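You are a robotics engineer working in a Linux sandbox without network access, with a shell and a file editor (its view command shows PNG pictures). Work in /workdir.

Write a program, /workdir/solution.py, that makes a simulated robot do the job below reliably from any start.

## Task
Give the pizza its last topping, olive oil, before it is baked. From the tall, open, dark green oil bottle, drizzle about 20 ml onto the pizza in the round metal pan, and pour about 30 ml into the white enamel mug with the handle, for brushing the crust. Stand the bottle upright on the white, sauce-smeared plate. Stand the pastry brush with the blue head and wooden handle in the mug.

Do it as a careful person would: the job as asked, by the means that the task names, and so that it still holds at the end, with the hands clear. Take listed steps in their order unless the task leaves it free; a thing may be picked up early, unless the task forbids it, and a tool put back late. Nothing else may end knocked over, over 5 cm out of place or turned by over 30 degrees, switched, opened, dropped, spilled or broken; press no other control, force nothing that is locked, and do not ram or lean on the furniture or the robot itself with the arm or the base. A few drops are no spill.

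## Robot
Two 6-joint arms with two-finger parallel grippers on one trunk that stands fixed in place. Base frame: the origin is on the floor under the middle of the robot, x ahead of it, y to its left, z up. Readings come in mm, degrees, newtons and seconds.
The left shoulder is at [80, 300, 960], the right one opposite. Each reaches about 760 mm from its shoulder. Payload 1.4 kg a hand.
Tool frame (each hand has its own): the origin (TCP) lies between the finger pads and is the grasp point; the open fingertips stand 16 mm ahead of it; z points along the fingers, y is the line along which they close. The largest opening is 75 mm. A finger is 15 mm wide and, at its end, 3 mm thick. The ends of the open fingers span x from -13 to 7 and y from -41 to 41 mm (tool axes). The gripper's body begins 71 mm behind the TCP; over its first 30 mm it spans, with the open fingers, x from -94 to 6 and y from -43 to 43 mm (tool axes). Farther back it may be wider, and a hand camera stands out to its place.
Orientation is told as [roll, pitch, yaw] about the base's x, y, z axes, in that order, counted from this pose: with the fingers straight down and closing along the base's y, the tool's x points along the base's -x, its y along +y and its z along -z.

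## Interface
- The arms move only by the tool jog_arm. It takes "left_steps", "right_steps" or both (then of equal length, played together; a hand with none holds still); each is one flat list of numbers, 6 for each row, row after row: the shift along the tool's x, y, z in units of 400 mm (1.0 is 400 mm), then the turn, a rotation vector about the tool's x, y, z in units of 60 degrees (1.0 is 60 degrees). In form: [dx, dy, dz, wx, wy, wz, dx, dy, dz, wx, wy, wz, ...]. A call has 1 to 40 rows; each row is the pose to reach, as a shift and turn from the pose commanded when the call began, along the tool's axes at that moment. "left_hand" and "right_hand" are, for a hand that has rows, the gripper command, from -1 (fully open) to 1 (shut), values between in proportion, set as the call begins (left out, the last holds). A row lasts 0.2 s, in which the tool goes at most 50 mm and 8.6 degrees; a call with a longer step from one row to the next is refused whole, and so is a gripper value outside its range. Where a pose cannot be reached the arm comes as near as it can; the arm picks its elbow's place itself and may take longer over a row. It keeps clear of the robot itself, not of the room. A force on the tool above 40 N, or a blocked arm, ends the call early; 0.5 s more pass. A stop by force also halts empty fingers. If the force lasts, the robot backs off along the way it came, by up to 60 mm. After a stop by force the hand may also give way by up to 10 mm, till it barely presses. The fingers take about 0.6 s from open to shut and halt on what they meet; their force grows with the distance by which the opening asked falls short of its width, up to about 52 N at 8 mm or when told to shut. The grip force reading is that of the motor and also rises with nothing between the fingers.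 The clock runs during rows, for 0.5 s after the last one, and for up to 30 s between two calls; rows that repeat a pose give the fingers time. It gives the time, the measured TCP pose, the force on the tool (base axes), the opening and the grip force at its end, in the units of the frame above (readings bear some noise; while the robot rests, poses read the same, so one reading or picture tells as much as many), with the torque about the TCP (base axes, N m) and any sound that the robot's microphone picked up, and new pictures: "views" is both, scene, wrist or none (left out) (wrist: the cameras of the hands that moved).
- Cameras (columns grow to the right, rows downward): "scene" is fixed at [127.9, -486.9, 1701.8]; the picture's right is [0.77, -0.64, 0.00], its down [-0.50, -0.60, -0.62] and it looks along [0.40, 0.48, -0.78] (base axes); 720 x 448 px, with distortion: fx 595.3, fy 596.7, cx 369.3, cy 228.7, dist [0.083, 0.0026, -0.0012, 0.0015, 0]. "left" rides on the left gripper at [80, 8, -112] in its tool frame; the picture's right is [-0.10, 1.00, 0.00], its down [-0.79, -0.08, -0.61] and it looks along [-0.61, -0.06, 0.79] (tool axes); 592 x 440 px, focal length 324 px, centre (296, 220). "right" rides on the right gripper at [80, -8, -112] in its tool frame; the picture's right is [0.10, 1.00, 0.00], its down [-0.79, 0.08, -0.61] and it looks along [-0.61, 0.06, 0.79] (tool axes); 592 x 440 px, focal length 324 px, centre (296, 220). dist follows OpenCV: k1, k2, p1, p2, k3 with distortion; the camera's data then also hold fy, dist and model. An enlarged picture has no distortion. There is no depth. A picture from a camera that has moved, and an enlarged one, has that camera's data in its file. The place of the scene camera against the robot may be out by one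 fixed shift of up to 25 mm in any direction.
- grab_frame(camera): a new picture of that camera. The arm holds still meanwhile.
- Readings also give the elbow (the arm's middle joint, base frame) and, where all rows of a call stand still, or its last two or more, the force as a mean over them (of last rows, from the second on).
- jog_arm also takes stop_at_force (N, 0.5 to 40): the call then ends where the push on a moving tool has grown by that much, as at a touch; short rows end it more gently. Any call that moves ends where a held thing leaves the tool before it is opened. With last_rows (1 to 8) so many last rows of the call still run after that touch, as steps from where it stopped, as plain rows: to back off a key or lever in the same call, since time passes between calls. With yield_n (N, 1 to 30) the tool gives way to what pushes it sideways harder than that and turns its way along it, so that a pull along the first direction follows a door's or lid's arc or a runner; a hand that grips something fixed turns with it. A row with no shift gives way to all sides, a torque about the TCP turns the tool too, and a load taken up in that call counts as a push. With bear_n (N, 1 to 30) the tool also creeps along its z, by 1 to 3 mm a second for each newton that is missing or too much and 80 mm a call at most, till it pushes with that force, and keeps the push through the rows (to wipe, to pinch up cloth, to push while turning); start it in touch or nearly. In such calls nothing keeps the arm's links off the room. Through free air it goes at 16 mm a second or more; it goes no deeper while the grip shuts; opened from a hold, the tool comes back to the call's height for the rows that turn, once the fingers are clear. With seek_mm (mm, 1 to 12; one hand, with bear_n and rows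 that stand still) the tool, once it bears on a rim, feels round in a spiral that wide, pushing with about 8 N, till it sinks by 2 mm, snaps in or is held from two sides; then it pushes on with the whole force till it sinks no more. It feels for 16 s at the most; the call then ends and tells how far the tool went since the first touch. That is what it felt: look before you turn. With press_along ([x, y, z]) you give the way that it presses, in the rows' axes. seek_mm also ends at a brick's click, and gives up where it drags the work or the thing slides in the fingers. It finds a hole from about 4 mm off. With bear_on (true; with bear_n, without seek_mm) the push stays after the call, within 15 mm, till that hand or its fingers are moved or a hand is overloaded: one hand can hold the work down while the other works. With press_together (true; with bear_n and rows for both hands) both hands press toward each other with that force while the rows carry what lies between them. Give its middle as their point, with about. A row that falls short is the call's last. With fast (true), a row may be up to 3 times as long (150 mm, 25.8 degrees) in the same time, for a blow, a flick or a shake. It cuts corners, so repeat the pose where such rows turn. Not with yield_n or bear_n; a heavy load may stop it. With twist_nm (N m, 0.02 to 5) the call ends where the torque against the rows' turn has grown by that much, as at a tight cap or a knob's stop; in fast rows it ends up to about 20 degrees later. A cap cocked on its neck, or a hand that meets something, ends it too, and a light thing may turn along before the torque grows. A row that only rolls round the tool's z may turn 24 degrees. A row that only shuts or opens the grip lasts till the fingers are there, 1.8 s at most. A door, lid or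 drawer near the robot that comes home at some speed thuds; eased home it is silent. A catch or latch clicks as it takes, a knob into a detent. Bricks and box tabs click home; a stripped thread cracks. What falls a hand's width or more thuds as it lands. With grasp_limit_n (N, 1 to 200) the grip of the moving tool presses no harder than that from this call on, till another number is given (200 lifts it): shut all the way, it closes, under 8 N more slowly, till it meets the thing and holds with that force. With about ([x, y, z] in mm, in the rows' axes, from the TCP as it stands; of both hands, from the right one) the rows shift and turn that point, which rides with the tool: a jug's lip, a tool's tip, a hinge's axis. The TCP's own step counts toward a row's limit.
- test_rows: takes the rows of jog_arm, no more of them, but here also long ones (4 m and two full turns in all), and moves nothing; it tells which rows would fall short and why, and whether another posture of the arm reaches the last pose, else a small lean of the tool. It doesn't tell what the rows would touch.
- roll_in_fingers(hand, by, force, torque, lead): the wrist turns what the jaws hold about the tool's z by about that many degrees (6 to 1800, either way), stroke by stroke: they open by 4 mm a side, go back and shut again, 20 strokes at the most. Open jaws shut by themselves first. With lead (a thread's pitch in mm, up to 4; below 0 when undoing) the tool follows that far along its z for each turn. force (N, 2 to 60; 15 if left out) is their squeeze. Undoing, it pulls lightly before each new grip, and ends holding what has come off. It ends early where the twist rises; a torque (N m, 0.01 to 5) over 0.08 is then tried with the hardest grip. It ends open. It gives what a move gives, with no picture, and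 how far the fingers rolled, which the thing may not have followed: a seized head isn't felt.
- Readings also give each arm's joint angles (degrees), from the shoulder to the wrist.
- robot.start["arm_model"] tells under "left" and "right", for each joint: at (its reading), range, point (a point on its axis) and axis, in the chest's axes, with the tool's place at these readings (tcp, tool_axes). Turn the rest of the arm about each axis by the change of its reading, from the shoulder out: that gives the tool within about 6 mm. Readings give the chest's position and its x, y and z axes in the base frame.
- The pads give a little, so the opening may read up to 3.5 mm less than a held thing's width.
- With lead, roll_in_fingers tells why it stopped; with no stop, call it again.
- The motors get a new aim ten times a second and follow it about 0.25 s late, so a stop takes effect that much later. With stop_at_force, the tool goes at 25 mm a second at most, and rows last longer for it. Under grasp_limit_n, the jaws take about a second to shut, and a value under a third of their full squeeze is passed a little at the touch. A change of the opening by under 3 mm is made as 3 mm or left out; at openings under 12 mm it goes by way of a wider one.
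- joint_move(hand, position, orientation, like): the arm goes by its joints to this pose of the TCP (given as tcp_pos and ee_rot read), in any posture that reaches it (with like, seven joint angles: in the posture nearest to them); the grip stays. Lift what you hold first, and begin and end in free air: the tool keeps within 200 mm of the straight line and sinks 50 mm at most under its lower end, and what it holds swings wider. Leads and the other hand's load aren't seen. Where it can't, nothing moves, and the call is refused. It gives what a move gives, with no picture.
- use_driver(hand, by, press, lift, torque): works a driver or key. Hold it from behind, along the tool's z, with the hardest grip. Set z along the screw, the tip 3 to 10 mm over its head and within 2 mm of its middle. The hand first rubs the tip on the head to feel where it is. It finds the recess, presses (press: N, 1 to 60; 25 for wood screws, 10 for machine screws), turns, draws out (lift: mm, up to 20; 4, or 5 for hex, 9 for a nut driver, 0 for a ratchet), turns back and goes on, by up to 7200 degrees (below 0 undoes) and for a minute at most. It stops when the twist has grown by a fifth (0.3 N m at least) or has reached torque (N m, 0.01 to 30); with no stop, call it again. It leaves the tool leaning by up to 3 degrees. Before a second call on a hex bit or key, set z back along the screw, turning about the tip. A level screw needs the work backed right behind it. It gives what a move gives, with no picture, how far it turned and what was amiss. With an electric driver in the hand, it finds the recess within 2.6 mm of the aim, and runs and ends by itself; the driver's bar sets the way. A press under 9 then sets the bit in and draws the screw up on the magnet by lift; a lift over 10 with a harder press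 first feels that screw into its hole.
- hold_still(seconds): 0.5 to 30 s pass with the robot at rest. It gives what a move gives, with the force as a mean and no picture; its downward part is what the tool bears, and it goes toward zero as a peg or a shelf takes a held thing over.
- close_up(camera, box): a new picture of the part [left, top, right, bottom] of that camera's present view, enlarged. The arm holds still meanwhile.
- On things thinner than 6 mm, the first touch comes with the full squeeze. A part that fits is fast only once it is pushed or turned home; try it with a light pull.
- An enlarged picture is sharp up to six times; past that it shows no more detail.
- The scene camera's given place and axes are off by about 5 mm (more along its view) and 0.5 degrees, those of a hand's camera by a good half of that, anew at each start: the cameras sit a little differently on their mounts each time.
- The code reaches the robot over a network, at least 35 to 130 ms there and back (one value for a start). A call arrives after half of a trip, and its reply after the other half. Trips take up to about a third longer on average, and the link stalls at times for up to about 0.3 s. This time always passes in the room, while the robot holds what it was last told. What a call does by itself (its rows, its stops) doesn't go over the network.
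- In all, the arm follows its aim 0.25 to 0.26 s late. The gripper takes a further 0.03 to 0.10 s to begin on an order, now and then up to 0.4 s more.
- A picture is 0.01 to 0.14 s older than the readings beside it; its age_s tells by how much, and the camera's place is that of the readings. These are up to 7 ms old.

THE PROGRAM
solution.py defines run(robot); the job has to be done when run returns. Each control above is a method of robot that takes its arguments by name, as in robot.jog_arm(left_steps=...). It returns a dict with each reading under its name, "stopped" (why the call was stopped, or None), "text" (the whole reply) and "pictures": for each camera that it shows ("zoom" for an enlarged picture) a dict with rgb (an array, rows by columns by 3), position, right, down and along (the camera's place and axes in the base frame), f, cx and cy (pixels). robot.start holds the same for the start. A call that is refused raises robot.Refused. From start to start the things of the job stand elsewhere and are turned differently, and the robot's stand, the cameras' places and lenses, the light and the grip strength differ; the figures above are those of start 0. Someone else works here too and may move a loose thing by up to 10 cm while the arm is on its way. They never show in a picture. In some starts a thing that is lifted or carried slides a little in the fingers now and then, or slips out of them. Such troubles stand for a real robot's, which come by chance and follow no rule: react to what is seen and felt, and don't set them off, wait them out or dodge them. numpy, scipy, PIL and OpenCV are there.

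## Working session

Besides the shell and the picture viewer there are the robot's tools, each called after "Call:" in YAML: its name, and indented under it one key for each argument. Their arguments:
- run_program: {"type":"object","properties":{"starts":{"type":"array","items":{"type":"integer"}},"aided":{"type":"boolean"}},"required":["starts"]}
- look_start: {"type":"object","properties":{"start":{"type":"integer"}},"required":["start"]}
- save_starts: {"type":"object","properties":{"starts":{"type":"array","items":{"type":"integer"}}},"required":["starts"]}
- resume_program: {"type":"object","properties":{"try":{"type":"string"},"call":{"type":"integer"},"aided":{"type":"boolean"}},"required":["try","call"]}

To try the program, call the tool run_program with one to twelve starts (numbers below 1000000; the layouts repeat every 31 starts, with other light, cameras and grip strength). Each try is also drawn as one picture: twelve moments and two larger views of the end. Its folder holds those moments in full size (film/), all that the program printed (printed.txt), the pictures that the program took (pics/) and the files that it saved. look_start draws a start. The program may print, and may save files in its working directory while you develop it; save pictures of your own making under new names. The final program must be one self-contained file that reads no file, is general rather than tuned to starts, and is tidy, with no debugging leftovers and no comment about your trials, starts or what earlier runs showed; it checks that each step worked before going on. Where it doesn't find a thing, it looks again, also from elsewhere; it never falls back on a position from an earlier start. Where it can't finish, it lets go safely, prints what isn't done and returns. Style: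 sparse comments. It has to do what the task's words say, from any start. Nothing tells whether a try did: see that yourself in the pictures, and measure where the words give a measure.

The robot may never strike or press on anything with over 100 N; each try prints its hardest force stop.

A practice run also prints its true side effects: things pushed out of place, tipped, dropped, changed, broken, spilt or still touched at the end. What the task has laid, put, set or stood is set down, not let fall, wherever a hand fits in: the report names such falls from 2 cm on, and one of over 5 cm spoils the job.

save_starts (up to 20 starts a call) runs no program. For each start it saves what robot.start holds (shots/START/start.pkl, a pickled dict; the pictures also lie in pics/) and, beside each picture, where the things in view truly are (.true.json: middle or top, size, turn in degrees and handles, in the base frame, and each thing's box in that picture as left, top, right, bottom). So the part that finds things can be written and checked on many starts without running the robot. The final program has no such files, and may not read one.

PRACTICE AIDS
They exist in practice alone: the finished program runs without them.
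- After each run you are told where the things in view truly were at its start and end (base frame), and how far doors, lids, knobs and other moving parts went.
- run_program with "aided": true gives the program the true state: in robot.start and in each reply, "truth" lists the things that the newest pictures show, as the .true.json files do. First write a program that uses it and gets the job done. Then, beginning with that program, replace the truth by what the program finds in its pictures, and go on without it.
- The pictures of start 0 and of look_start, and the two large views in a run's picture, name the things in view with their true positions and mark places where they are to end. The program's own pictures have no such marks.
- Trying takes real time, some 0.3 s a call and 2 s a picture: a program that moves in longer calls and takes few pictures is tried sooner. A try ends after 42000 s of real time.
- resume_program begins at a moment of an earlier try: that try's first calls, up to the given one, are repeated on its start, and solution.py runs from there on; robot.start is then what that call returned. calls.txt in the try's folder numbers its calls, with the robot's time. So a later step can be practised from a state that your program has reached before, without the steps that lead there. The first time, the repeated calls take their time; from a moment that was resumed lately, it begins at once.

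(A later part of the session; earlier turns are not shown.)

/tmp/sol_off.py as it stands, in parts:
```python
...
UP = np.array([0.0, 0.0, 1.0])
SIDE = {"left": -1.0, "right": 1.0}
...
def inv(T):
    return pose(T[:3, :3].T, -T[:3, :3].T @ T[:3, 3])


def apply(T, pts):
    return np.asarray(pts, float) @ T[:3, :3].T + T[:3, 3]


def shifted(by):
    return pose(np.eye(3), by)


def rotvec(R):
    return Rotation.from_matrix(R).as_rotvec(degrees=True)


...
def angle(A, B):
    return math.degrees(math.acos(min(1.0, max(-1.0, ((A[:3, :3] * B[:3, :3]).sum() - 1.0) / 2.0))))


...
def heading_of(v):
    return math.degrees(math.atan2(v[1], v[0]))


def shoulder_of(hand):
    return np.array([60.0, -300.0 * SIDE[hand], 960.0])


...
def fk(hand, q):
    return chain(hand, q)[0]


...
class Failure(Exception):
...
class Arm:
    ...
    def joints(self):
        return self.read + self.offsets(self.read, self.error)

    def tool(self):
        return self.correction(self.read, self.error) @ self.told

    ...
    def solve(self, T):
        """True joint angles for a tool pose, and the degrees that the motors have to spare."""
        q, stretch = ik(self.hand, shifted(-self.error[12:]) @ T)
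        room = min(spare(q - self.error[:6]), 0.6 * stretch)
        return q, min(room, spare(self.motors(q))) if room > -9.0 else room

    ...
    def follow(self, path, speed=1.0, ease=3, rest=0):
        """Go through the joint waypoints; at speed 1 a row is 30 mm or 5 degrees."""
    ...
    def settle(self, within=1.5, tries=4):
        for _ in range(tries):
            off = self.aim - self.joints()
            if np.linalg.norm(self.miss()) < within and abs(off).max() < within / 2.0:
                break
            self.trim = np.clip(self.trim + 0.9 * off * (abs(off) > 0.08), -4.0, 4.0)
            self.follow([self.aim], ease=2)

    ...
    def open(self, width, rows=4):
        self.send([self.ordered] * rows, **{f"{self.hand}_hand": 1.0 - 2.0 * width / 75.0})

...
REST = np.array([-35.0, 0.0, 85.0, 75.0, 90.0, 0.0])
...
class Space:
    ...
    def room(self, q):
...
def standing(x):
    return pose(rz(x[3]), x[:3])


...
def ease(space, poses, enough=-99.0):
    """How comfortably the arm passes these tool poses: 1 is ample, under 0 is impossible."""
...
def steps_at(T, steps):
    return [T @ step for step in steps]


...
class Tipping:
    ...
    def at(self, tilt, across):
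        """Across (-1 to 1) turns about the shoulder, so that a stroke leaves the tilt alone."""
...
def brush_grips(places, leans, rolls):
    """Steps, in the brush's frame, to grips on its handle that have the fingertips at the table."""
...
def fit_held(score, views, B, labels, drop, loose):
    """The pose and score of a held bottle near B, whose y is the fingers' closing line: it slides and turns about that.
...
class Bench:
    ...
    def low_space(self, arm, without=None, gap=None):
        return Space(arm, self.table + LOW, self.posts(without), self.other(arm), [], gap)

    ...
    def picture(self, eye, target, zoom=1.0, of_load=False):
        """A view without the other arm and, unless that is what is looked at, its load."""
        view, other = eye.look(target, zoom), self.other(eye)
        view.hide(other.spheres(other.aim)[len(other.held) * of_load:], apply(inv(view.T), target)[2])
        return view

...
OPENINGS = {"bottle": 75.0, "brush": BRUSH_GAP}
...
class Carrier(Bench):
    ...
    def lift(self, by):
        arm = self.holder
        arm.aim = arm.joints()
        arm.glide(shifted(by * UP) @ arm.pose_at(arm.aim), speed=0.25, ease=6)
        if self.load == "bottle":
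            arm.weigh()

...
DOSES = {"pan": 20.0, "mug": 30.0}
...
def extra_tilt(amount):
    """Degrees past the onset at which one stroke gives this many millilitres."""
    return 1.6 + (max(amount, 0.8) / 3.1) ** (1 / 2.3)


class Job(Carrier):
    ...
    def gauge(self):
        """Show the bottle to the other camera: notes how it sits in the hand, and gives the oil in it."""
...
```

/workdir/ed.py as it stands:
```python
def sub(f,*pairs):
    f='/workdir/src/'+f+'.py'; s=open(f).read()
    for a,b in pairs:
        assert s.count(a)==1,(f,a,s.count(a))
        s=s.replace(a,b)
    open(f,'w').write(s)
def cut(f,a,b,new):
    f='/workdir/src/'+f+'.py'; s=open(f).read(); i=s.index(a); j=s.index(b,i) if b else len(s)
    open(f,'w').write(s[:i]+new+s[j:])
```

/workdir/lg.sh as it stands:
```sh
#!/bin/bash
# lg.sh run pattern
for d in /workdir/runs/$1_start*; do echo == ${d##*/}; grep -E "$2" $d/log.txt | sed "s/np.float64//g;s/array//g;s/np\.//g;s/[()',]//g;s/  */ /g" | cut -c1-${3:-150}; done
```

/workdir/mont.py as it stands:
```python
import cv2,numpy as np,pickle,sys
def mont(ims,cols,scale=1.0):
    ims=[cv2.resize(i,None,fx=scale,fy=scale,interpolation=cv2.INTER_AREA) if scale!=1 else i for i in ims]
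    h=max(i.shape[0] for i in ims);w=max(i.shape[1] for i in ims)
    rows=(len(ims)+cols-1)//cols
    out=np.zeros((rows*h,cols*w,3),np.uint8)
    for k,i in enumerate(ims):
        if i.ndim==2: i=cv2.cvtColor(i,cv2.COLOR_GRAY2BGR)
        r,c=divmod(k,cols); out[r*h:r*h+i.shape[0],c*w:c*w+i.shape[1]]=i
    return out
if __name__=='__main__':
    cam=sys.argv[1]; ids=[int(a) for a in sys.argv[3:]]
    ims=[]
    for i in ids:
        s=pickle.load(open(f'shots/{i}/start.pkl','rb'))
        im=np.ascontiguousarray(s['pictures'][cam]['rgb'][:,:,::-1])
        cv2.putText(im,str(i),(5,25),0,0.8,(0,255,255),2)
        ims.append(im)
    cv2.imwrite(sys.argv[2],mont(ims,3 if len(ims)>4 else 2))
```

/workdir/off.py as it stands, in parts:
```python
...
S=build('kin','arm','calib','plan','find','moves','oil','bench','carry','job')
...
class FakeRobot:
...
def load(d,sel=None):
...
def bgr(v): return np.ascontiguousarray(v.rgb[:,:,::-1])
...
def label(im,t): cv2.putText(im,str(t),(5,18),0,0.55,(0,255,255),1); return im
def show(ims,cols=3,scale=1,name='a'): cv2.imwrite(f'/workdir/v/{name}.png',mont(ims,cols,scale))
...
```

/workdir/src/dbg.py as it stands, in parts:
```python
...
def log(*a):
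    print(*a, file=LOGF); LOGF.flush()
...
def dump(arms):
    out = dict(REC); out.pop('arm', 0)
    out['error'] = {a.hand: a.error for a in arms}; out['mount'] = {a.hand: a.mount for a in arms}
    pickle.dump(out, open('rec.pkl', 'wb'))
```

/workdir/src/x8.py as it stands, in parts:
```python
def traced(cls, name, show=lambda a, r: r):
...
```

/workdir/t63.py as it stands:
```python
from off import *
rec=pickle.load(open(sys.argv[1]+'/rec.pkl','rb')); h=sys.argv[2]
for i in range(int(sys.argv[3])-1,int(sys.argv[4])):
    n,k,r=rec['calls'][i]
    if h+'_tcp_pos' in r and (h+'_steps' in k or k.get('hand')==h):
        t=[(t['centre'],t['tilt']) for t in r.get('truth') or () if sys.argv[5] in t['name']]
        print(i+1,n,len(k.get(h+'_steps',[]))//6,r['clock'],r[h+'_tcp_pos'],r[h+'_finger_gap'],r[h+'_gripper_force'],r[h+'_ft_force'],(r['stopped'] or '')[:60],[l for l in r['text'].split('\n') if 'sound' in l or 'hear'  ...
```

```bash
cd /workdir; f() { sed "s/np.float64//g;s/array//g;s/np\.//g;s/[()',]//g;s/  */ /g;s/dtype=float64//g" | cut -c1-${1:-150}; }; grep -E "^survey|^measure|STROKE|^shift|RAISED|^set_down|^sits" runs/019_start47/log.txt | head -40 | f 420
```

```text
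survey 741.2621958974132 {pan: [751.4 51.2 741. 0. ] plate: [ 735. -285. 741.5 0. ] mug: [473.1 79.3 741.4 0. ] bottle: [ 493.9 -155.6 741.8 11.2] brush: [ 686.1 370.6 747.3 -163.3]} n18 c40 cpu36.3
sits_well True [ 493.7 -156.5 844.4 10.5] [[483.0 -152.0 981.0] 12.0 1] n26 c57 cpu3.0
measure V 511.0 {pan: []  mug: [] } bias 0.00 [ 4. 0. 143.5] 145.1 n30 c66 cpu5.8
STROKE pan extra 3.06 late 0.70 after 0.94 skew 0 [-50.9 -25.9 159.1] [ -3. -0.6 -16.9] 170.3
measure V 506.5 {pan: [4.5] mug: [] } bias 0.12 [ 4.4 0. 150.8] 186.8 n33 c77 cpu0.4
STROKE pan extra 3.21 late 1.06 after 1.11 skew 0 [-41.1 -22.8 160.8] [ -2.2 0.1 -14.2] 209.5
measure V 500.8 {pan: [4.5 5.7] mug: [] } bias 0.17 [ 4.4 0. 157.7] 226.2 n36 c88 cpu0.5
STROKE pan extra 2.99 late 0.61 after 1.08 skew 0 [-50.6 -23.7 159.2] [ -2.1 -0.4 -13.4] 248.8
measure V 497.2 {pan: [4.5 5.7 3.5] mug: [] } bias 0.20 [ 4.4 0. 157.7] 265.3 n39 c99 cpu0.5
STROKE pan extra 2.81 late 0.94 after 1.00 skew 0 [-48.5 -14.4 160.2] [ -1.6 -0.6 -15.6] 287.9
measure V 493.8 {pan: [4.5 5.7 3.5 3.5] mug: [] } bias 0.09 [ 5.8 0. 173.4] 304.4 n42 c110 cpu0.5
set_down bottle [ 495.9 -154.8 742.8 10.4] [[487.0 -150.0 884.0] 11.0 0] n43 c130 cpu0.1
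glide RAISED the right arm was halted: stopped in row 9 right hand: the held thing left the tool; the commanded pose is now the measured one
set_down bottle [ 569.9 -136. 741. 8. ] [[483.0 -145.0 884.0] 12.0 0] n49 c162 cpu0.0
sits_well True [ 491.9 -150.5 841.9 11.2] [[482.0 -146.0 980.0] 12.0 1] n59 c189 cpu2.5
measure V 492.1 {pan: [4.5 5.7 3.5 3.5] mug: [] } bias 0.09 [ 5. 0. 141.] 467.8 n61 c194 cpu3.0
STROKE pan extra 2.60 late 1.21 after 0.85 skew 0 [-40.3 -29.5 159.3] [ -2.6 -0.1 -21. ] 493.0
measure V 484.3 {pan: [4.5 5.7 3.5 3.5 7.8] mug: [] } bias -0.40 [ 4.8 0. 147.3] 509.8 n64 c205 cpu0.5
STROKE mug extra 2.95 late 0.58 after 0.04 skew 15 [ 1.4 -0.9 159.9] [-1.6 -1.8 -8.7] 528.0
measure V 480.1 {pan: [4.5 5.7 3.5 3.5 7.8] mug: [4.2]} bias -0.06 [ 2. 0. 153.1] 540.9 n67 c216 cpu0.5
STROKE mug extra 3.40 late 0.48 after 0.25 skew 15 [ 0.1 -0.1 160. ] [-1.8 -1.3 -8.9] 559.3
measure V 473.1 {pan: [4.5 5.7 3.5 3.5 7.8] mug: [4.2 7. ]} bias 0.16 [ 2. 0. 153.1] 572.2 n70 c227 cpu0.5
STROKE mug extra 3.38 late 0.38 after 0.16 skew 15 [ -0. -0.2 159.8] [-2.1 -1. -8.6] 590.5
measure V 465.5 {pan: [4.5 5.7 3.5 3.5 7.8] mug: [4.2 7. 7.6]} bias 0.18 [ 2. 0. 153.1] 603.4 n73 c238 cpu0.5
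STROKE mug extra 3.07 late 0.60 after 0.06 skew 15 [ -0.1 0.3 160.1] [-1.9 -1.2 -8.9] 621.8
measure V 457.8 {pan: [4.5 5.7 3.5 3.5 7.8] mug: [4.2 7. 7.6 7.6]} bias -0.03 [ 2.9 0. 154.4] 634.8 n76 c249 cpu0.5
STROKE mug extra 2.48 late 0.61 after 0.02 skew 15 [ 0.2 0. 160. ] [-1.8 -1.7 -8.6] 653.5
measure V 457.4 {pan: [4.5 5.7 3.5 3.5 7.8] mug: [4.2 7. 7.6 7.6 0.5]} bias 0.14 [ 2.9 0. 154.4] 666.6 n79 c260 cpu0.6
STROKE mug extra 2.65 late 0.48 after 0.36 skew 15 [ -0.2 -0.1 159.9] [-1.2 -0.1 -7.1] 685.3
measure V 457.1 {pan: [4.5 5.7 3.5 3.5 7.8] mug: [4.2 7. 7.6 7.6 0.5 0.3]} bias 0.31 [ 2.7 0. 156.8] 698.4 n82 c271 cpu0.6
set_down bottle [ 740.1 -279.8 749.1 1.4] [[736.0 -274.0 890.0] 3.0 0] n84 c294 cpu0.1
shift brush False n86 c299 cpu2.6
shift brush False n86 c305 cpu2.6
shift brush False n86 c309 cpu2.8
shift brush False n86 c313 cpu2.3
shift brush False n86 c317 cpu2.6
shift brush False n86 c321 cpu2.6
shift brush False n86 c325 cpu2.6
shift brush False n86 c329 cpu2.7
shift brush False n86 c333 cpu2.7
```

```bash
cd /workdir; f() { sed "s/np.float64//g;s/array//g;s/np\.//g;s/[()',]//g;s/  */ /g;s/dtype=float64//g" | cut -c1-${1:-150}; }; grep -vE "^settle|^watch" runs/019_start43/log.txt | sed -n 76,105p | f; python t63.py runs/019_start43 right 137 200 bottle | cut -c1-170 | head -40; cat > /tmp/s.py <<'EOF'
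from off import *
rec,A,V=load('runs/019_start43',lambda k,e:k in (24,25,43,44,46,48))
show([label(bgr(v),v.n) for v in V if v],3,0.85)
EOF
cp /tmp/s.py t67.py; python t67.py
```

```text
fit_held [-13.3 2.2 8.6] [-0.3 2.2 -8.2] 0.25 n51 c156 cpu2.7
fit_held [-17. -5.2 -35.8] [-0. -9.8 6.6] 0.25 n53 c160 cpu2.8
fit_held [-18.5 -3.4 -36.6] [ 0.4 -8. 10. ] 0.26 n55 c164 cpu2.8
fit_held [-15.6 -1.5 -44. ] [ 0.3 -6.1 -4.6] 0.19 n57 c168 cpu2.6
fit_held [-14.2 2.9 10.2] [-0.1 1.2 -9. ] 0.25 n59 c172 cpu2.6
fit_held [-17. -5.4 -35.8] [-0.1 -9.5 6.3] 0.25 n61 c176 cpu3.0
measure RAISED cannot see the oils level
recognise mug [378. -86.6 740.8 0. ] n62 c179 cpu0.1
glide right 425.1 [ 414.1 -272.4 938.4] [-1.7 -2.9 -3.4] n62 c182 cpu0.0
glide right 427.4 [ 419.4 -277.3 935.2] [-3.1 -0.9 -8.2] n62 c184 cpu0.0
glide right 428.8 [ 426.5 -280.6 935.1] [ -6.2 -0.5 -16.1] n62 c185 cpu0.0
sink True 428.8 [ 426.5 -280.6 935.1] [ -6.2 -0.5 -16.1] n62 c185 cpu0.0
glide right 431.6 [ 423.5 -279.7 934.9] [-3.3 -1.5 0.1] n62 c186 cpu0.0
open right 435.3 74.9 [ 3.3 3.5 -0.1] n62 c189 cpu0.0
set_down bottle [ 426.7 -276.9 742. 53.4] [[358.0 -230.0 771.0] 46.0 90] n62 c190 cpu0.1
put_back None n62 c190 cpu0.5
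open left 440.8 74.9 [-1.1 -1.3 -2.1] n62 c191 cpu0.0
open left 442.2 74.9 [-1.1 -1.3 -2.2] n62 c192 cpu0.0
open right 443.5 74.9 [ 0.9 1.2 -1. ] n62 c193 cpu0.0
open right 444.9 74.9 [ 0.8 1.2 -1.1] n62 c194 cpu0.0
fit_bottle [ 471.2 -331.4 741.5 178. ] 0.01 n64 c199 cpu0.9
recognise bottle None n64 c199 cpu0.9
fit_bottle [ 448.9 -327.2 741.7 -175. ] -0.01 n65 c201 cpu1.5
recognise bottle None n65 c201 cpu1.5
fit_bottle [ 453.5 -339.5 740.5 -168.5] 0.03 n66 c203 cpu1.5
fit_bottle [ 427.8 -279.9 740. -122. ] -0.0 n66 c203 cpu1.5
recognise bottle None n66 c203 cpu3.1
fit_bottle [ 408.9 -332.5 739.7 -120. ] 0.03 n67 c205 cpu1.5
fit_bottle [ 408.9 -331.6 740.5 -28.2] 0.02 n67 c205 cpu1.5
recognise bottle None n67 c205 cpu3.1
137 jog_arm 5 322.2 [427.4, -293.8, 865.7] 74.5 0.0 [-3.5, -0.2, 0.7]  [] [([426.0, -289.0, 884.0], 0)]
138 jog_arm 2 323.2 [431.8, -292.3, 868.4] 74.5 0.0 [-1.9, -0.3, 1.6]  [] [([426.0, -289.0, 884.0], 0)]
139 jog_arm 6 325.2 [432.1, -292.1, 868.4] 61.9 60.3 [-1.4, 0.9, 0.1]  [] [([426.0, -289.0, 884.0], 0)]
140 jog_arm 22 330.1 [435.0, -292.1, 977.4] 61.9 60.4 [0.1, 0.3, -9.8]  [] [([413.0, -285.0, 937.0], 7)]
144 jog_arm 22 343.2 [491.9, -132.5, 1084.1] 61.9 60.2 [-3.4, 0.5, -8.1]  [] [([475.0, -136.0, 1042.0], 3)]
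145 jog_arm 22 348.2 [479.7, -3.4, 988.9] 61.9 60.1 [-0.8, -2.1, -5.0]  [] [([473.0, -19.0, 946.0], 10)]
146 jog_arm 6 350.0 [479.7, -3.4, 988.7] 61.9 60.2 [-1.0, -1.3, -5.8]  [] [([472.0, -19.0, 946.0], 10)]
150 jog_arm 6 356.6 [479.4, -3.2, 988.4] 61.9 60.1 [0.3, -1.1, -5.2]  [] [([472.0, -19.0, 945.0], 10)]
154 jog_arm 6 363.3 [479.3, -3.1, 987.9] 61.9 60.0 [-0.2, -1.1, -5.7]  [] [([472.0, -18.0, 945.0], 10)]
158 jog_arm 6 370.8 [479.3, -2.8, 987.4] 61.9 60.1 [-0.4, -1.1, -6.2]  [] [([472.0, -18.0, 944.0], 10)]
162 jog_arm 6 377.7 [479.2, -2.7, 987.1] 61.9 60.2 [-0.1, -1.4, -6.3]  [] [([472.0, -18.0, 944.0], 10)]
166 jog_arm 6 384.2 [479.1, -2.7, 986.8] 61.9 59.6 [-1.1, -0.6, -6.2]  [] [([472.0, -18.0, 943.0], 9)]
170 jog_arm 6 390.7 [479.1, -2.7, 986.5] 61.9 60.0 [-1.4, -1.1, -5.7]  [] [([472.0, -18.0, 943.0], 9)]
174 jog_arm 6 398.0 [479.0, -2.8, 986.2] 61.9 59.4 [-1.3, -0.4, -5.5]  [] [([472.0, -18.0, 943.0], 9)]
177 jog_arm 11 404.0 [477.3, -3.9, 1080.8] 61.9 59.8 [-0.8, -1.3, -10.8]  [] [([470.0, -19.0, 1037.0], 9)]
181 jog_arm 33 422.9 [400.6, -267.5, 973.4] 61.9 59.2 [4.1, 3.0, -5.9]  [] [([379.0, -261.0, 933.0], 8)]
182 jog_arm 8 425.1 [413.8, -276.4, 929.3] 61.9 59.7 [-0.1, 1.0, -4.1]  [] [([391.0, -270.0, 889.0], 8)]
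183 jog_arm 2 426.1 [413.0, -279.3, 926.5] 61.9 59.6 [2.3, 2.9, -3.8]  [] [([390.0, -272.0, 886.0], 9)]
184 jog_arm 4 427.4 [419.3, -281.1, 926.0] 61.9 59.5 [-2.1, 1.3, -1.4]  [] [([397.0, -274.0, 886.0], 8)]
185 jog_arm 4 428.8 [426.8, -284.2, 925.8] 61.9 59.4 [-1.9, 0.4, 2.9]  [] [([405.0, -277.0, 886.0], 7)]
186 jog_arm 11 431.6 [423.4, -283.3, 925.7] 61.9 59.3 [1.2, 0.9, -4.1]  [] [([403.0, -277.0, 886.0], 6)]
187 jog_arm 2 432.6 [420.7, -283.4, 925.9] 61.9 59.1 [0.5, 0.2, -3.7]  [] [([399.0, -277.0, 886.0], 8)]
188 jog_arm 2 433.5 [420.6, -283.2, 925.9] 61.6 59.0 [3.5, 1.9, -1.5]  [] [([399.0, -277.0, 886.0], 8)]
189 jog_arm 5 435.3 [416.6, -288.4, 926.3] 74.9 0.1 [2.3, 1.1, -1.6]  [] [([388.0, -283.0, 885.0], 3)]
190 jog_arm 18 439.4 [337.0, -230.6, 998.6] 74.9 0.1 [1.4, -1.8, -1.8]  [] [([358.0, -230.0, 771.0], 90)]
193 jog_arm 4 443.5 [337.1, -230.4, 998.8] 74.9 0.1 [0.1, -0.3, -1.5]  [] [([358.0, -230.0, 771.0], 90)]
194 jog_arm 4 444.9 [337.2, -230.4, 998.9] 74.9 0.1 [0.9, -0.5, -1.6]  [] [([358.0, -230.0, 771.0], 90)]
195 jog_arm 33 452.1 [298.1, -463.7, 1061.6] 74.9 0.0 [-2.5, 3.0, -2.6]  [] [([358.0, -230.0, 771.0], 90)]
196 jog_arm 13 455.9 [158.7, -303.4, 1049.7] 74.9 0.1 [1.7, 0.3, 3.9]  [] [([358.0, -230.0, 771.0], 90)]
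200 jog_arm 14 467.9 [276.8, -499.6, 1029.6] 74.9 0.1 [-1.7, 4.8, -2.3]  [] [([358.0, -230.0, 771.0], 90)]
```

View /workdir/v/a.png

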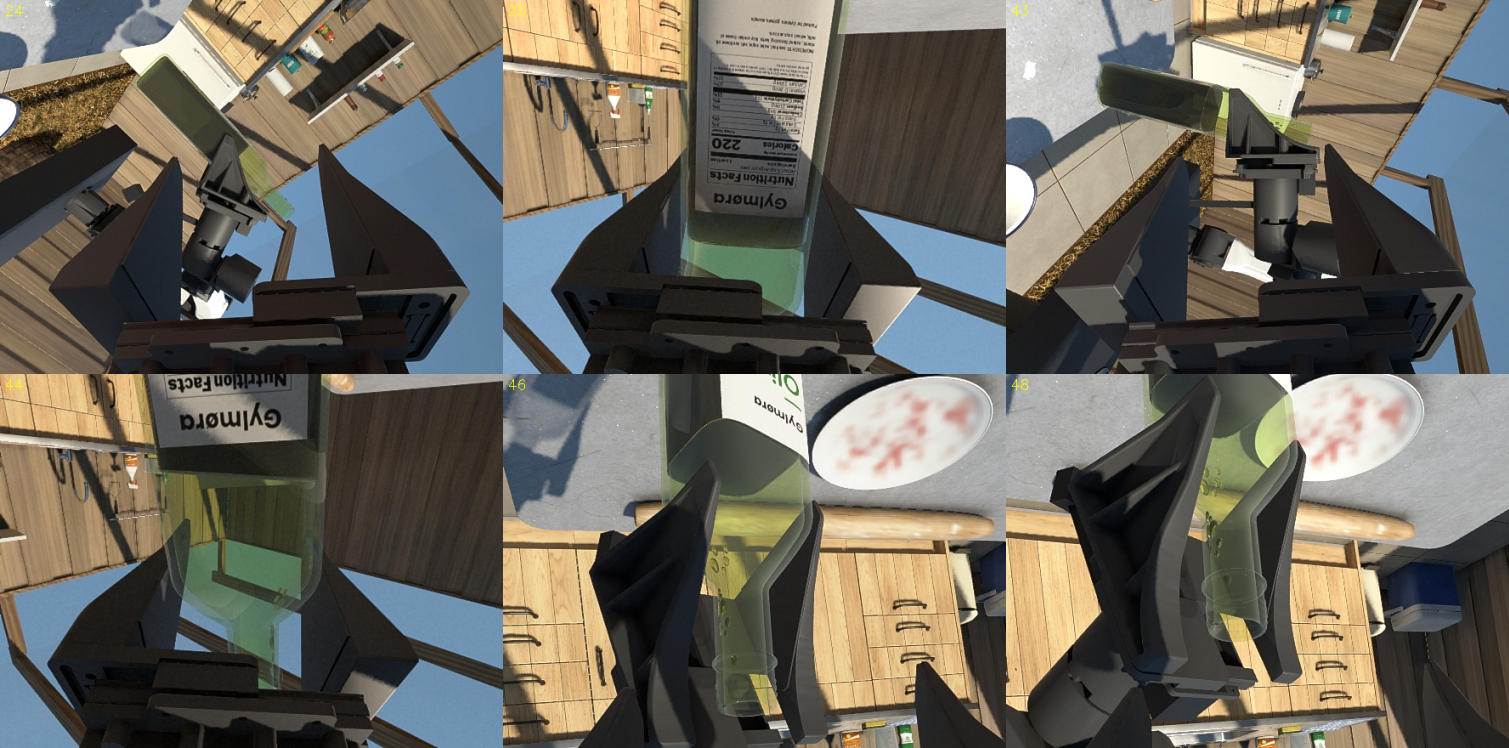

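```bash
cd /workdir; python - <<'EOF'
from ed import sub,cut
sub('oil',("""def fit_held(score, views, B, labels, drop, loose):""","""def fit_held(score, views, B, labels, drop, loose):"""),
("itertools.product(range(-12, 13, 3), (0, -3, 3) if loose","itertools.product(range(-30, 13, 3), (0, -3, 3) if loose"))
EOF
cat > t68.py <<'EOF'
from off import *
rec,A,V=load('runs/019_start43',lambda k,e:k in (43,44,45,46,47,48))
for t,n,k in rec['notes']:
    if t=='gauge' and V[n-1] is not None:
        t0=time.time(); B=k['B']; F,sc=S.fit_held(S.bottle_score,V[n-2:n],B,k['labels'],90 if n==45 else 60,True)
        print(n,S.apply(S.inv(B)@F,135*S.UP)-135*S.UP,S.rotvec((S.inv(B)@F)[:3,:3]),sc,time.time()-t0)
EOF
python t68.py
cat > t69.py <<'EOF'
from off import *
import itertools,functools
rec=pickle.load(open('runs/019_start47/rec.pkl','rb'))
J=S.Job(FakeRobot(0)); J.table=741.26
for a in J.arms: a.error=rec['error'][a.hand]; a.aim=S.REST.copy(); print(a.error)
J.at=dict(pan=S.shifted([751.4,51.2,741]),plate=S.shifted([735,-285,741.5]),mug=S.shifted([473.1,79.3,741.4]),bottle=S.standing([740,-280,749,1]),brush=S.standing([686.1,370.6,747.3,-163.3]))
arm=J.arms[0]; sp=J.low_space(arm,'brush',44.)
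K=J.at['brush']
for along in (35,15,-15):
  for cost,steps in S.brush_grips((along,),range(-60,61,10),(0,)):
    P=S.steps_at(K,steps); r=[arm.solve(T) for T in P]
    if min(x[1] for x in r)>-8: print(along,'pitch %.0f'%np.degrees(np.arcsin(-P[-1][2,2])),P[-1][:3,3],np.array([x[1] for x in r]),np.array([sp.room(x[0]) for x in r]),'ease %.2f'%S.ease(sp,P),r[-1][0])
EOF
python t69.py
```

```text
45 [-12.2  -4.5  -6.3] [-0.5  4.4  5.8] 0.25059570944357834 3.84476637840271
47 [-10.7  -4.2 -60.6] [-0.2 -5.4 -3.7] 0.34141758197150135 3.5701284408569336
49 [-12.1   0.1 -43.4] [ 0.1 -6.6 -7.6] 0.14990848058457476 3.2707650661468506
[ 0.5 -0.3 -0.3 -5.  -0.5 -3.1  0.2 -0.1 -0.1  1.5  0.6 -1.4 -6.9 -1.4  0.2]
[ 0.3 -0.4 -0.1 -0.9  3.   2.3 -0.2  0.1  0.1 -0.6  1.   3.6  7.1  1.4 -0.2]
35 pitch 60 [648.2 359.2 757.2] [16.7 14.4 10.7] [108.1  52.1  14.8] ease 0.51 [-4.9 72.1 44.  34.5 95.8 10.2]
35 pitch 50 [645.7 358.5 756.1] [47.7 41.7 35.5] [ 77.8  24.8 -10.5] ease -1.00 [-4.3 61.9 69.2  9.6 98.   9.6]
35 pitch 40 [643.3 357.8 754.6] [72.6 65.2 57.4] [ 44.8  -4.5 -37.4] ease -1.00 [ -3.5  57.7  84.7 -11.7 100.    8.5]
35 pitch 30 [641.2 357.1 752.8] [63.5 60.6 58.2] [ 10. -35. -65.] ease -1.00 [ -2.9  57.5  95.2 -32.  102.    7. ]
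15 pitch 60 [667.4 365.  757.2] [ 5.3  2.8 -4.4] [108.1  52.1  14.7] ease -1.00 [-5.3 86.6 14.5 49.4 95.6  9.9]
15 pitch 50 [664.8 364.2 756.1] [36.3 30.1 23.8] [ 77.8  24.8 -10.5] ease -1.00 [-4.7 66.9 59.  14.8 97.7  9.2]
15 pitch 40 [662.5 363.5 754.6] [65.1 54.7 45.8] [ 44.8  -4.5 -37.4] ease -1.00 [-4.1 61.4 76.9 -7.6 99.7  8.2]
15 pitch 30 [660.4 362.9 752.8] [66.7 62.6 55.3] [ 10. -35. -65.] ease -1.00 [ -3.4  60.4  88.4 -28.2 101.5   6.7]
-15 pitch 50 [693.6 372.8 756.1] [19.2 12.6  6.2] [ 77.8  24.8 -10.5] ease -1.00 [-5.3 77.8 36.7 26.  97.3  8.8]
-15 pitch 40 [691.2 372.1 754.6] [47.9 37.2 28.2] [ 44.8  -4.5 -37.4] ease -1.00 [-4.7 68.  63.1 -0.4 99.1  7.8]
-15 pitch 30 [689.1 371.5 752.8] [68.5 57.5 46. ] [ 10. -35. -65.] ease -1.00 [ -4.2  65.5  77.1 -21.9 100.8   6.3]
```

```bash
cd /workdir; python - <<'EOF'
from ed import sub,cut
sub('oil',("itertools.product(range(-30, 13, 3), (0, -3, 3) if loose","itertools.product(range(-18, 13, 3), (0, -3, 3) if loose"))
sub('arm',('''    def anchor(self):
        """Make the commanded pose known again after a stop."""
        self.aim, self.lead, self.trim = self.joints(), np.zeros(6), np.zeros(6)
''','''    def relax(self):
        """Aim at where the arm is, so that it strains against nothing."""
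        self.aim, self.lead, self.trim = self.joints(), np.zeros(6), np.zeros(6)

    def anchor(self):
        """Make the commanded pose known again after a stop."""
        self.relax()
'''))
sub('carry',("""        arm.settle(tries=2)
        arm.open(OPENINGS[self.load], rows=5)""","""        arm.relax()
        arm.follow([arm.aim], rest=1)
        arm.open(OPENINGS[self.load], rows=5)"""),
("""        now = T @ self.inside @ self.frame
        self.at[self.load] = standing([*now[:2, 3], height, heading_of(now[:, 0])])
""","""        now = T @ self.inside @ shifted(inv(self.inside)[2, 3] * UP) @ self.frame
        self.at[self.load] = standing([*now[:2, 3], height, heading_of(now[:, 0])])
"""),
("""                if (arm.tool() @ self.inside)[2, 3] < self.table + 40.0:
""","""                T, taken = arm.tool(), self.home @ self.steps[-1]
                if (T @ self.inside)[2, 3] < self.table + 40.0 or np.linalg.norm((T - taken)[:2, 3]) + 2.0 * angle(T, taken) < 40.0:
"""))
cut('job',"                self.lift(100.0)\n","    def gauge(","""                self.lift(100.0)
                return self.check_hold()
        raise Failure("could not take the bottle")

    def check_hold(self):
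        \"\"\"See that the bottle has come up with the fingers; what stays in doubt after two new grips is left to the gauging.\"\"\"
        B = self.holder.tool() @ self.inside
        views = [self.picture(eye, apply(B, 100.0 * UP), of_load=True) for eye in self.arms]
        found, score = fit_held(bottle_score, views, B, self.frame, 75, True)
        self.doubts = 0 if score > 0.3 else self.doubts + 1
        if 0 < self.doubts < 3 or score > 0.3 and (B - found)[2, 3] > 18.0:
            raise Failure("the bottle has slid in the fingers")

""")
sub('job',("        self.strokes, self.tips = {name: [] for name in DOSES}, {}","        self.strokes, self.tips, self.doubts = {name: [] for name in DOSES}, {}, 0"))
sub('x8',("traced(Job, 'sits_well', lambda a, r: (r,","traced(Job, 'check_hold', lambda a, r: (r,"))
EOF
./lg.sh 019 "^sits_well" | wc -l; grep -B1 -h "^sits_well" runs/019*/log.txt | grep fit_held | sed "s/np.float64//g;s/array//g;s/np\.//g;s/[()',]//g;s/  */ /g"
cat > t70.py <<'EOF'
from off import *
rows=[]
for d in sorted(glob.glob('runs/01[5-9]_*')+glob.glob('runs/0[2-9]*')):
    if not os.path.exists(d+'/rec.pkl'): continue
    rec=pickle.load(open(d+'/rec.pkl','rb')); st=[(n,k) for t,n,k in rec['notes'] if t=='stroke']
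    L=[l for l in open(d+'/log.txt') if l.startswith(('STROKE','measure','pick'))]
    V=None;i=0;pend=None;grip=0
    for l in L:
        if l.startswith('pick') and 'bottle' in l and 'True' in l: grip+=1
        if l.startswith('STROKE'): pend=dict(st[i][1]); i+=1; pend['grip_no']=grip
        elif l.startswith('measure') and 'RAISED' not in l:
            v=float(l.split("'V ")[1].split("'")[0])
            if pend:
                ins=[float(x) for x in l.split('array([')[-1].split('])')[0].split(',')]
                pend.update(run=d[5:],amount=V-v,after_inside=ins); rows.append(pend); pend=None
            V=v
pickle.dump(rows,open('/tmp/strokes.pkl','wb')); print(len(rows))
last=None
for r in rows:
    if r['run']!=last: print('\n'+r['run'],r['hand'],'V%.0f'%r['volume'],end=': '); last=r['run']; g=r['grip_no']
    if r['grip_no']!=g: print('|',end=' '); g=r['grip_no']
    print('%s%.2f(%.1f)'%(r['name'][0],r['extra']-S.extra_tilt(r['amount']),r['amount']),end=' ')
EOF
python t70.py
```

```text
16
fit_held [-1. -0.4 -4.9] [-0. 1.6 0.9] 0.49 n26 c63 cpu2.7
fit_held [-0.9 -0.6 -0.5] [-0.7 0.3 0.5] 0.46 n26 c67 cpu3.1
fit_held [-11.9 -5.2 -5.4] [-0.3 5. 4.8] 0.26 n45 c142 cpu3.0
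fit_held [-1.5 -1.8 -1.6] [-0.3 0.3 -0.1] 0.46 n26 c64 cpu3.2
fit_held [-1.2 -1.4 -3.9] [-0.1 1.4 0.1] 0.43 n45 c137 cpu3.2
fit_held [-3.1 -1.5 -7.2] [-0.5 2.4 -6.5] 0.45 n77 c258 cpu2.9
fit_held [ 0.6 -0.4 2.8] [-0.3 0.7 0. ] 0.4 n26 c63 cpu3.3
fit_held [-2.7 -1.3 -0.9] [ 0.1 -0.3 -0.3] 0.46 n26 c62 cpu3.1
fit_held [ 0.5 0.4 -4.9] [-0.4 1.6 -0.7] 0.48 n26 c57 cpu3.0
fit_held [ 0. 0. -3.5] [ 0.2 0.8 -2. ] 0.49 n59 c189 cpu2.5
155

015_start0 right V434: p-0.15(9.3) p-0.14(6.0) p-0.03(3.9) m0.11(12.7) m0.01(9.3) m-0.01(8.5) 
015_start2 right V427: p-0.62(16.7) p-0.80(7.4) m-0.21(9.2) m-0.42(11.4) m-0.66(13.2) 
015_start20 right V363: p0.06(6.7) p-0.01(7.6) p-0.07(6.6) m0.58(6.7) m-0.04(18.5) m-0.57(13.5) 
015_start24 left V384: p-0.28(11.1) p-0.10(7.9) 
015_start26 left V464: p0.30(4.4) p0.14(8.5) | p0.26(6.0) | m-0.06(21.0) m-0.17(12.1) 
015_start5 right V368: p-0.55(15.4) p-0.48(6.0) m-0.02(9.4) m-0.09(9.5) m-0.21(6.7) m-0.01(3.0) 
017_start33 right V436: p-0.07(8.3) p-0.80(15.2) m-0.39(7.2) m-0.25(7.4) | m0.25(1.9) m-0.35(11.0) 
017_start34 right V456: p-0.42(13.3) p-0.52(4.6) p-0.47(2.0) m-0.36(8.0) m-0.45(10.3) m-0.32(3.8) m-0.37(3.2) m-0.30(1.5) m-0.52(3.1) 
017_start38 right V482: p-0.08(8.4) p-0.38(8.6) p-0.51(3.3) m0.16(3.3) m0.11(9.7) m-0.03(8.4) m-0.08(4.1) m-0.19(2.6) 
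017_start40 right V516: p-0.38(12.6) p0.10(1.1) p0.09(1.9) p-0.19(3.4) m0.07(7.3) m0.08(8.9) m-0.02(6.5) m-0.27(5.0) 
017_start55 left V386: p0.34(4.0) p-0.03(10.5) p-0.13(3.4) p0.05(1.2) m0.38(5.4) m0.40(8.8) m0.39(6.3) m0.00(7.5) 
017_start60 right V422: p-0.35(12.2) p-0.24(3.2) p-0.31(2.3) p-0.41(2.6) m-0.25(7.9) m-0.09(7.0) m-0.10(5.7) m-0.07(3.4) m-0.24(3.3) 
018_start35 right V447: p-0.23(10.4) p-0.32(5.6) p-0.57(3.9) m-0.36(7.9) m0.15(3.7) m0.04(7.2) m0.54(1.2) m-0.38(13.3) 
018_start37 right V426: p-0.18(9.7) p-0.04(3.8) p-0.42(5.4) | m-0.40(10.7) m0.60(0.7) m-0.02(12.4) m0.26(1.4) m0.45(0.5) m-0.14(5.8) 
018_start39 right V442: p-0.31(11.5) p-0.37(4.9) | p-0.66(4.3) m-0.18(5.1) | m-0.72(18.0) m-0.63(2.9) m-0.88(3.6) 
018_start41 right V425: p-0.23(10.3) p0.13(2.1) p-0.06(3.9) p-0.14(2.5) m0.15(6.4) m0.39(6.3) m0.71(3.3) m0.61(5.5) m0.51(4.1) m0.25(3.7) 
019_start42 right V417: p-0.23(10.3) p-0.66(9.5) m0.40(1.5) m0.07(13.4) m0.23(4.8) m0.04(5.4) m-0.22(3.9) 
019_start43 right V461: p-0.11(8.8) p-0.23(6.3) 
019_start44 right V448: p0.09(6.4) p0.20(4.6) | p-0.14(6.4) p-0.45(4.7) m0.40(2.4) m0.29(10.3) m0.64(3.6) m0.22(9.2) m0.55(0.5) | m0.57(1.4) 
019_start45 right V363: p-0.34(12.0) p-0.50(5.7) p-0.68(3.6) m-0.31(6.0) m-0.19(7.6) m-0.46(9.5) m-0.68(4.8) 
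019_start46 right V413: p-0.59(16.2) p-0.80(4.8) m-0.71(10.0) m-1.02(13.2) m-1.01(3.2) m-1.27(3.7) 
019_start47 right V511: p0.28(4.5) p0.30(5.7) p0.32(3.6) p0.17(3.4) | p-0.49(7.8) m0.20(4.2) m0.37(7.0) m0.30(7.6) m-0.01(7.7) m0.32(0.4) m0.49(0.3) 
```

```bash
cd /workdir; cat > t71.py <<'EOF'
from off import *
np.set_printoptions(precision=3)
R=pickle.load(open('/tmp/strokes.pkl','rb'))
for r in R:
    g=S.inv(r['inside']); r['gz']=g[2,3]; r['gx']=g[0,3]; r['gz2']=r['after_inside'][2]; r['gx2']=r['after_inside'][0]
    r['turn']=S.rotvec(r['grip'][:3,:3]@g[:3,:3].T)[1]; r['mug']=r['name']=='mug'; r['skew']=90-abs(r['spin']); r['res']=r['extra']-S.extra_tilt(r['amount'])
    r['side']=np.sign(r['spin'])*S.SIDE[r['hand']]; r['d']=r['after']-r['late']; r['missz']=r['miss'][2]; r['one']=1
    r['dz']=r['gz2']-r['gz']; r['V']=r['volume']/100
    T=S.fk(r['hand'],r['q']); r['pitch']=np.degrees(np.arcsin(-T[2,2])); r['q5']=r['q'][4];r['q4']=r['q'][3]; r['reach']=np.linalg.norm((T[:3,3]-S.shoulder_of(r['hand']))[:2])/100
    r['rollx']=S.rotvec(r['inside'][:3,:3].T@r['seen'][:3,:3])[0]*np.sign(r['spin'])
def fit(keys,within=True):
    X=np.array([[r[k] for k in keys] for r in R],float).reshape(len(R),-1); y=np.array([r['res'] for r in R]); runs=sorted({r['run'] for r in R})
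    D=np.array([[r['run']==u for u in runs] for r in R],float) if within else np.ones((len(R),1))
    A=np.c_[X,D]; c=np.linalg.lstsq(A,y,rcond=None)[0]; e=y-A@c; s=np.sqrt((e@e)/(len(y)-A.shape[1])); se=s*np.sqrt(np.diag(np.linalg.pinv(A.T@A)))
    de=np.array([e[i]-e[i-1] for i in range(1,len(R)) if R[i]['run']==R[i-1]['run']])
    print('s %.3f step %.3f'%(s,de.std()),*['%s %.3f±%.3f'%(k,a,b) for k,a,b in zip(keys,c,se)]); return e
if __name__=='__main__':
  fit([]); 
  for k in 'mug gz gx gz2 gx2 turn skew d late after missz dz V pitch q5 q4 reach rollx extra'.split(): fit([k])
  fit(['mug','gz']);fit(['mug','gz2']); fit(['mug','gz2','V']); fit(['mug','gz','dz','V','late']); fit(['mug','gz','dz','V','late','skew','turn','gx','extra'])
  fit(['mug','gz','dz','V','late','skew','turn','gx'],False)
EOF
python t71.py
```

```text
s 0.265 step 0.330
s 0.244 step 0.300 mug 0.206±0.041
s 0.265 step 0.333 gz 0.008±0.006
s 0.260 step 0.342 gx -0.031±0.011
s 0.264 step 0.328 gz2 0.007±0.005
s 0.259 step 0.330 gx2 -0.028±0.010
s 0.266 step 0.331 turn -0.013±0.016
s 0.243 step 0.303 skew 0.014±0.003
s 0.266 step 0.333 d -0.057±0.066
s 0.257 step 0.306 late -0.167±0.053
s 0.260 step 0.321 after -0.097±0.037
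s 0.237 step 0.301 missz 0.018±0.003
s 0.266 step 0.327 dz 0.004±0.007
s 0.261 step 0.328 V -0.342±0.144
s 0.242 step 0.303 pitch 0.015±0.003
s 0.265 step 0.323 q5 -0.002±0.001
s 0.260 step 0.323 q4 -0.005±0.002
s 0.239 step 0.305 reach -0.099±0.017
s 0.261 step 0.327 rollx 0.234±0.095
s 0.245 step 0.329 extra 0.283±0.057
s 0.245 step 0.301 mug 0.203±0.042 gz 0.002±0.006
s 0.242 step 0.296 mug 0.207±0.040 gz2 0.007±0.004
s 0.233 step 0.289 mug 0.398±0.069 gz2 0.010±0.004 V 0.767±0.228
s 0.234 step 0.286 mug 0.404±0.077 gz 0.007±0.006 dz 0.014±0.006 V 0.743±0.231 late -0.003±0.069
s 0.230 step 0.293 mug -0.001±0.204 gz 0.004±0.006 dz 0.014±0.006 V 0.367±0.390 late -0.125±0.087 skew 0.013±0.010 turn -0.013±0.015 gx -0.013±0.014 extra 0.160±0.095
s 0.307 step 0.333 mug -0.349±0.141 gz 0.013±0.004 dz 0.011±0.007 V 0.221±0.062 late -0.164±0.070 skew 0.029±0.008 turn -0.005±0.016 gx -0.056±0.010
```

```bash
cd /workdir; cat > t72.py <<'EOF'
import numpy as np,itertools
rng=np.random.default_rng(0); N=20000
et=lambda a:1.6+(np.maximum(a,.8)/3.1)**(1/2.3)
def sim(first=.37,share=.5,least=2.5,stop=(.1,.1),up=.7,down=.7,drift=.08,mugstep=0,b0=0):
    rng=np.random.default_rng(0)
    b=rng.normal(-.17,.22,N); bias=np.full(N,b0,float); rough=np.where(rng.random(N)<.4,1.5,.8); g=rng.normal(0,.45,N); out=[];cnt=0
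    for D,st in zip((20,30),stop):
        got=np.zeros(N); g0=g.copy(); book=np.zeros(N)
        if D==30: b+=rng.normal(.35,.25,N); bias+=mugstep
        for k in range(14):
            act=D-book>=st*D; want=np.maximum(least,(first if k==0 else share)*(D-book)); ex=et(want)+bias
            e=rng.standard_t(6,N)*.125*rough; a=3.1*np.maximum(ex-b-e-1.6,0)**2.3*act; gn=np.where(act,rng.normal(0,.45,N),g); m=a+gn-g; g=gn
            got+=a; book+=m; err=ex-et(m)-bias
            bias+=act*(np.where(err>0,up,down)*err-drift); b+=act*(rng.normal(0,.07,N)*rough-.0075*a); cnt=cnt+act
        out.append((got-D)/D*100)
    o=np.array(out); w=abs(o).max(0)
    return 'n %.1f  >15%% %.3f >20%% %.3f >25%% %.3f  mean %.1f %.1f'%(cnt.mean(),(w>15).mean(),(w>20).mean(),(w>25).mean(),*o.mean(1))
print('now',sim())
for k in [dict(least=1.8),dict(least=1.3),dict(up=.45),dict(up=.45,down=.85),dict(up=.45,least=1.8),dict(up=.45,least=1.8,drift=.04),dict(up=.45,least=1.8,drift=.04,share=.42),dict(up=.45,least=1.8,drift=.04,share=.42,first=.3),
  dict(up=.45,least=2.2,drift=.04,share=.42,first=.3,mugstep=.1),dict(up=.45,least=2.0,drift=.05,share=.45,first=.3,mugstep=.15,stop=(.09,.08)),dict(up=.35,down=.7,least=2.0,drift=.04,share=.45,first=.3,mugstep=.15,stop=(.09,.08)),
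  dict(up=.45,down=.7,least=1.5,drift=.05,share=.4,first=.3,mugstep=.15,stop=(.08,.08)),dict(up=.45,down=.7,least=2,drift=.05,share=.4,first=.3,mugstep=.15,stop=(.1,.1))]:
    print(sim(**k),k)
EOF
python t72.py
```

```text
now n 8.0  >15% 0.067 >20% 0.035 >25% 0.020  mean -0.9 -4.0
n 8.3  >15% 0.052 >20% 0.027 >25% 0.016  mean -2.5 -4.6 {'least': 1.8}
n 8.4  >15% 0.050 >20% 0.025 >25% 0.016  mean -3.4 -4.7 {'least': 1.3}
n 9.2  >15% 0.052 >20% 0.026 >25% 0.015  mean -1.7 -5.0 {'up': 0.45}
n 9.4  >15% 0.047 >20% 0.023 >25% 0.014  mean -2.2 -5.1 {'up': 0.45, 'down': 0.85}
n 9.5  >15% 0.043 >20% 0.021 >25% 0.013  mean -3.3 -5.7 {'up': 0.45, 'least': 1.8}
n 8.3  >15% 0.056 >20% 0.027 >25% 0.016  mean -2.0 -4.7 {'up': 0.45, 'least': 1.8, 'drift': 0.04}
n 9.7  >15% 0.044 >20% 0.021 >25% 0.013  mean -2.8 -5.3 {'up': 0.45, 'least': 1.8, 'drift': 0.04, 'share': 0.42}
n 10.1  >15% 0.039 >20% 0.018 >25% 0.011  mean -3.1 -5.3 {'up': 0.45, 'least': 1.8, 'drift': 0.04, 'share': 0.42, 'first': 0.3}
n 9.6  >15% 0.046 >20% 0.021 >25% 0.013  mean -2.1 -4.7 {'up': 0.45, 'least': 2.2, 'drift': 0.04, 'share': 0.42, 'first': 0.3, 'mugstep': 0.1}
n 9.8  >15% 0.043 >20% 0.021 >25% 0.013  mean -1.8 -3.2 {'up': 0.45, 'least': 2.0, 'drift': 0.05, 'share': 0.45, 'first': 0.3, 'mugstep': 0.15, 'stop': (0.09, 0.08)}
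n 10.0  >15% 0.041 >20% 0.022 >25% 0.013  mean -1.8 -3.4 {'up': 0.35, 'down': 0.7, 'least': 2.0, 'drift': 0.04, 'share': 0.45, 'first': 0.3, 'mugstep': 0.15, 'stop': (0.09, 0.08)}
n 11.6  >15% 0.029 >20% 0.015 >25% 0.010  mean -2.7 -4.2 {'up': 0.45, 'down': 0.7, 'least': 1.5, 'drift': 0.05, 'share': 0.4, 'first': 0.3, 'mugstep': 0.15, 'stop': (0.08, 0.08)}
n 10.4  >15% 0.037 >20% 0.017 >25% 0.011  mean -3.1 -5.3 {'up': 0.45, 'down': 0.7, 'least': 2, 'drift': 0.05, 'share': 0.4, 'first': 0.3, 'mugstep': 0.15, 'stop': (0.1, 0.1)}
```

```bash
cd /workdir; cat > t73.py <<'EOF'
from off import *
for d in sorted(glob.glob('runs/01[0-9]_*')+glob.glob('runs/0[2-9]*')):
    if not os.path.exists(d+'/rec.pkl'): continue
    rec=pickle.load(open(d+'/rec.pkl','rb')); last={}; out=[]; held=False
    for i,(n,k,r) in enumerate(rec['calls']):
        near=[np.array(r[h+'_tcp_pos']) for h in ('left','right') if h+'_tcp_pos' in r and r[h+'_finger_gap']<70]
        for t in r.get('truth') or ():
            nm=t['name']
            if nm in ('olive oil bottle','pizza pan','enamel mug','side plate','pastry brush'):
                c=np.array(t['centre'])
                if nm in last and np.linalg.norm(c-last[nm][0])>12 and not last[nm][1] and not any(np.linalg.norm(p-c)<200 for p in near) and abs(c[2]-last[nm][0][2])<3: out.append((i,nm,(c-last[nm][0])[:2]))
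                last[nm]=(c,any(np.linalg.norm(p-c)<200 for p in near))
    if out: print(d,out)
EOF
python t73.py
```

```text
runs/011_start19 [(338, 'pastry brush', array([-68.,  25.]))]
runs/017_start39 [(78, 'olive oil bottle', array([-22.,  20.]))]
runs/018_start35 [(196, 'pastry brush', array([-60., -17.])), (197, 'pastry brush', array([-23.,  -6.]))]
runs/019_start46 [(178, 'pastry brush', array([-28.,  78.]))]
```

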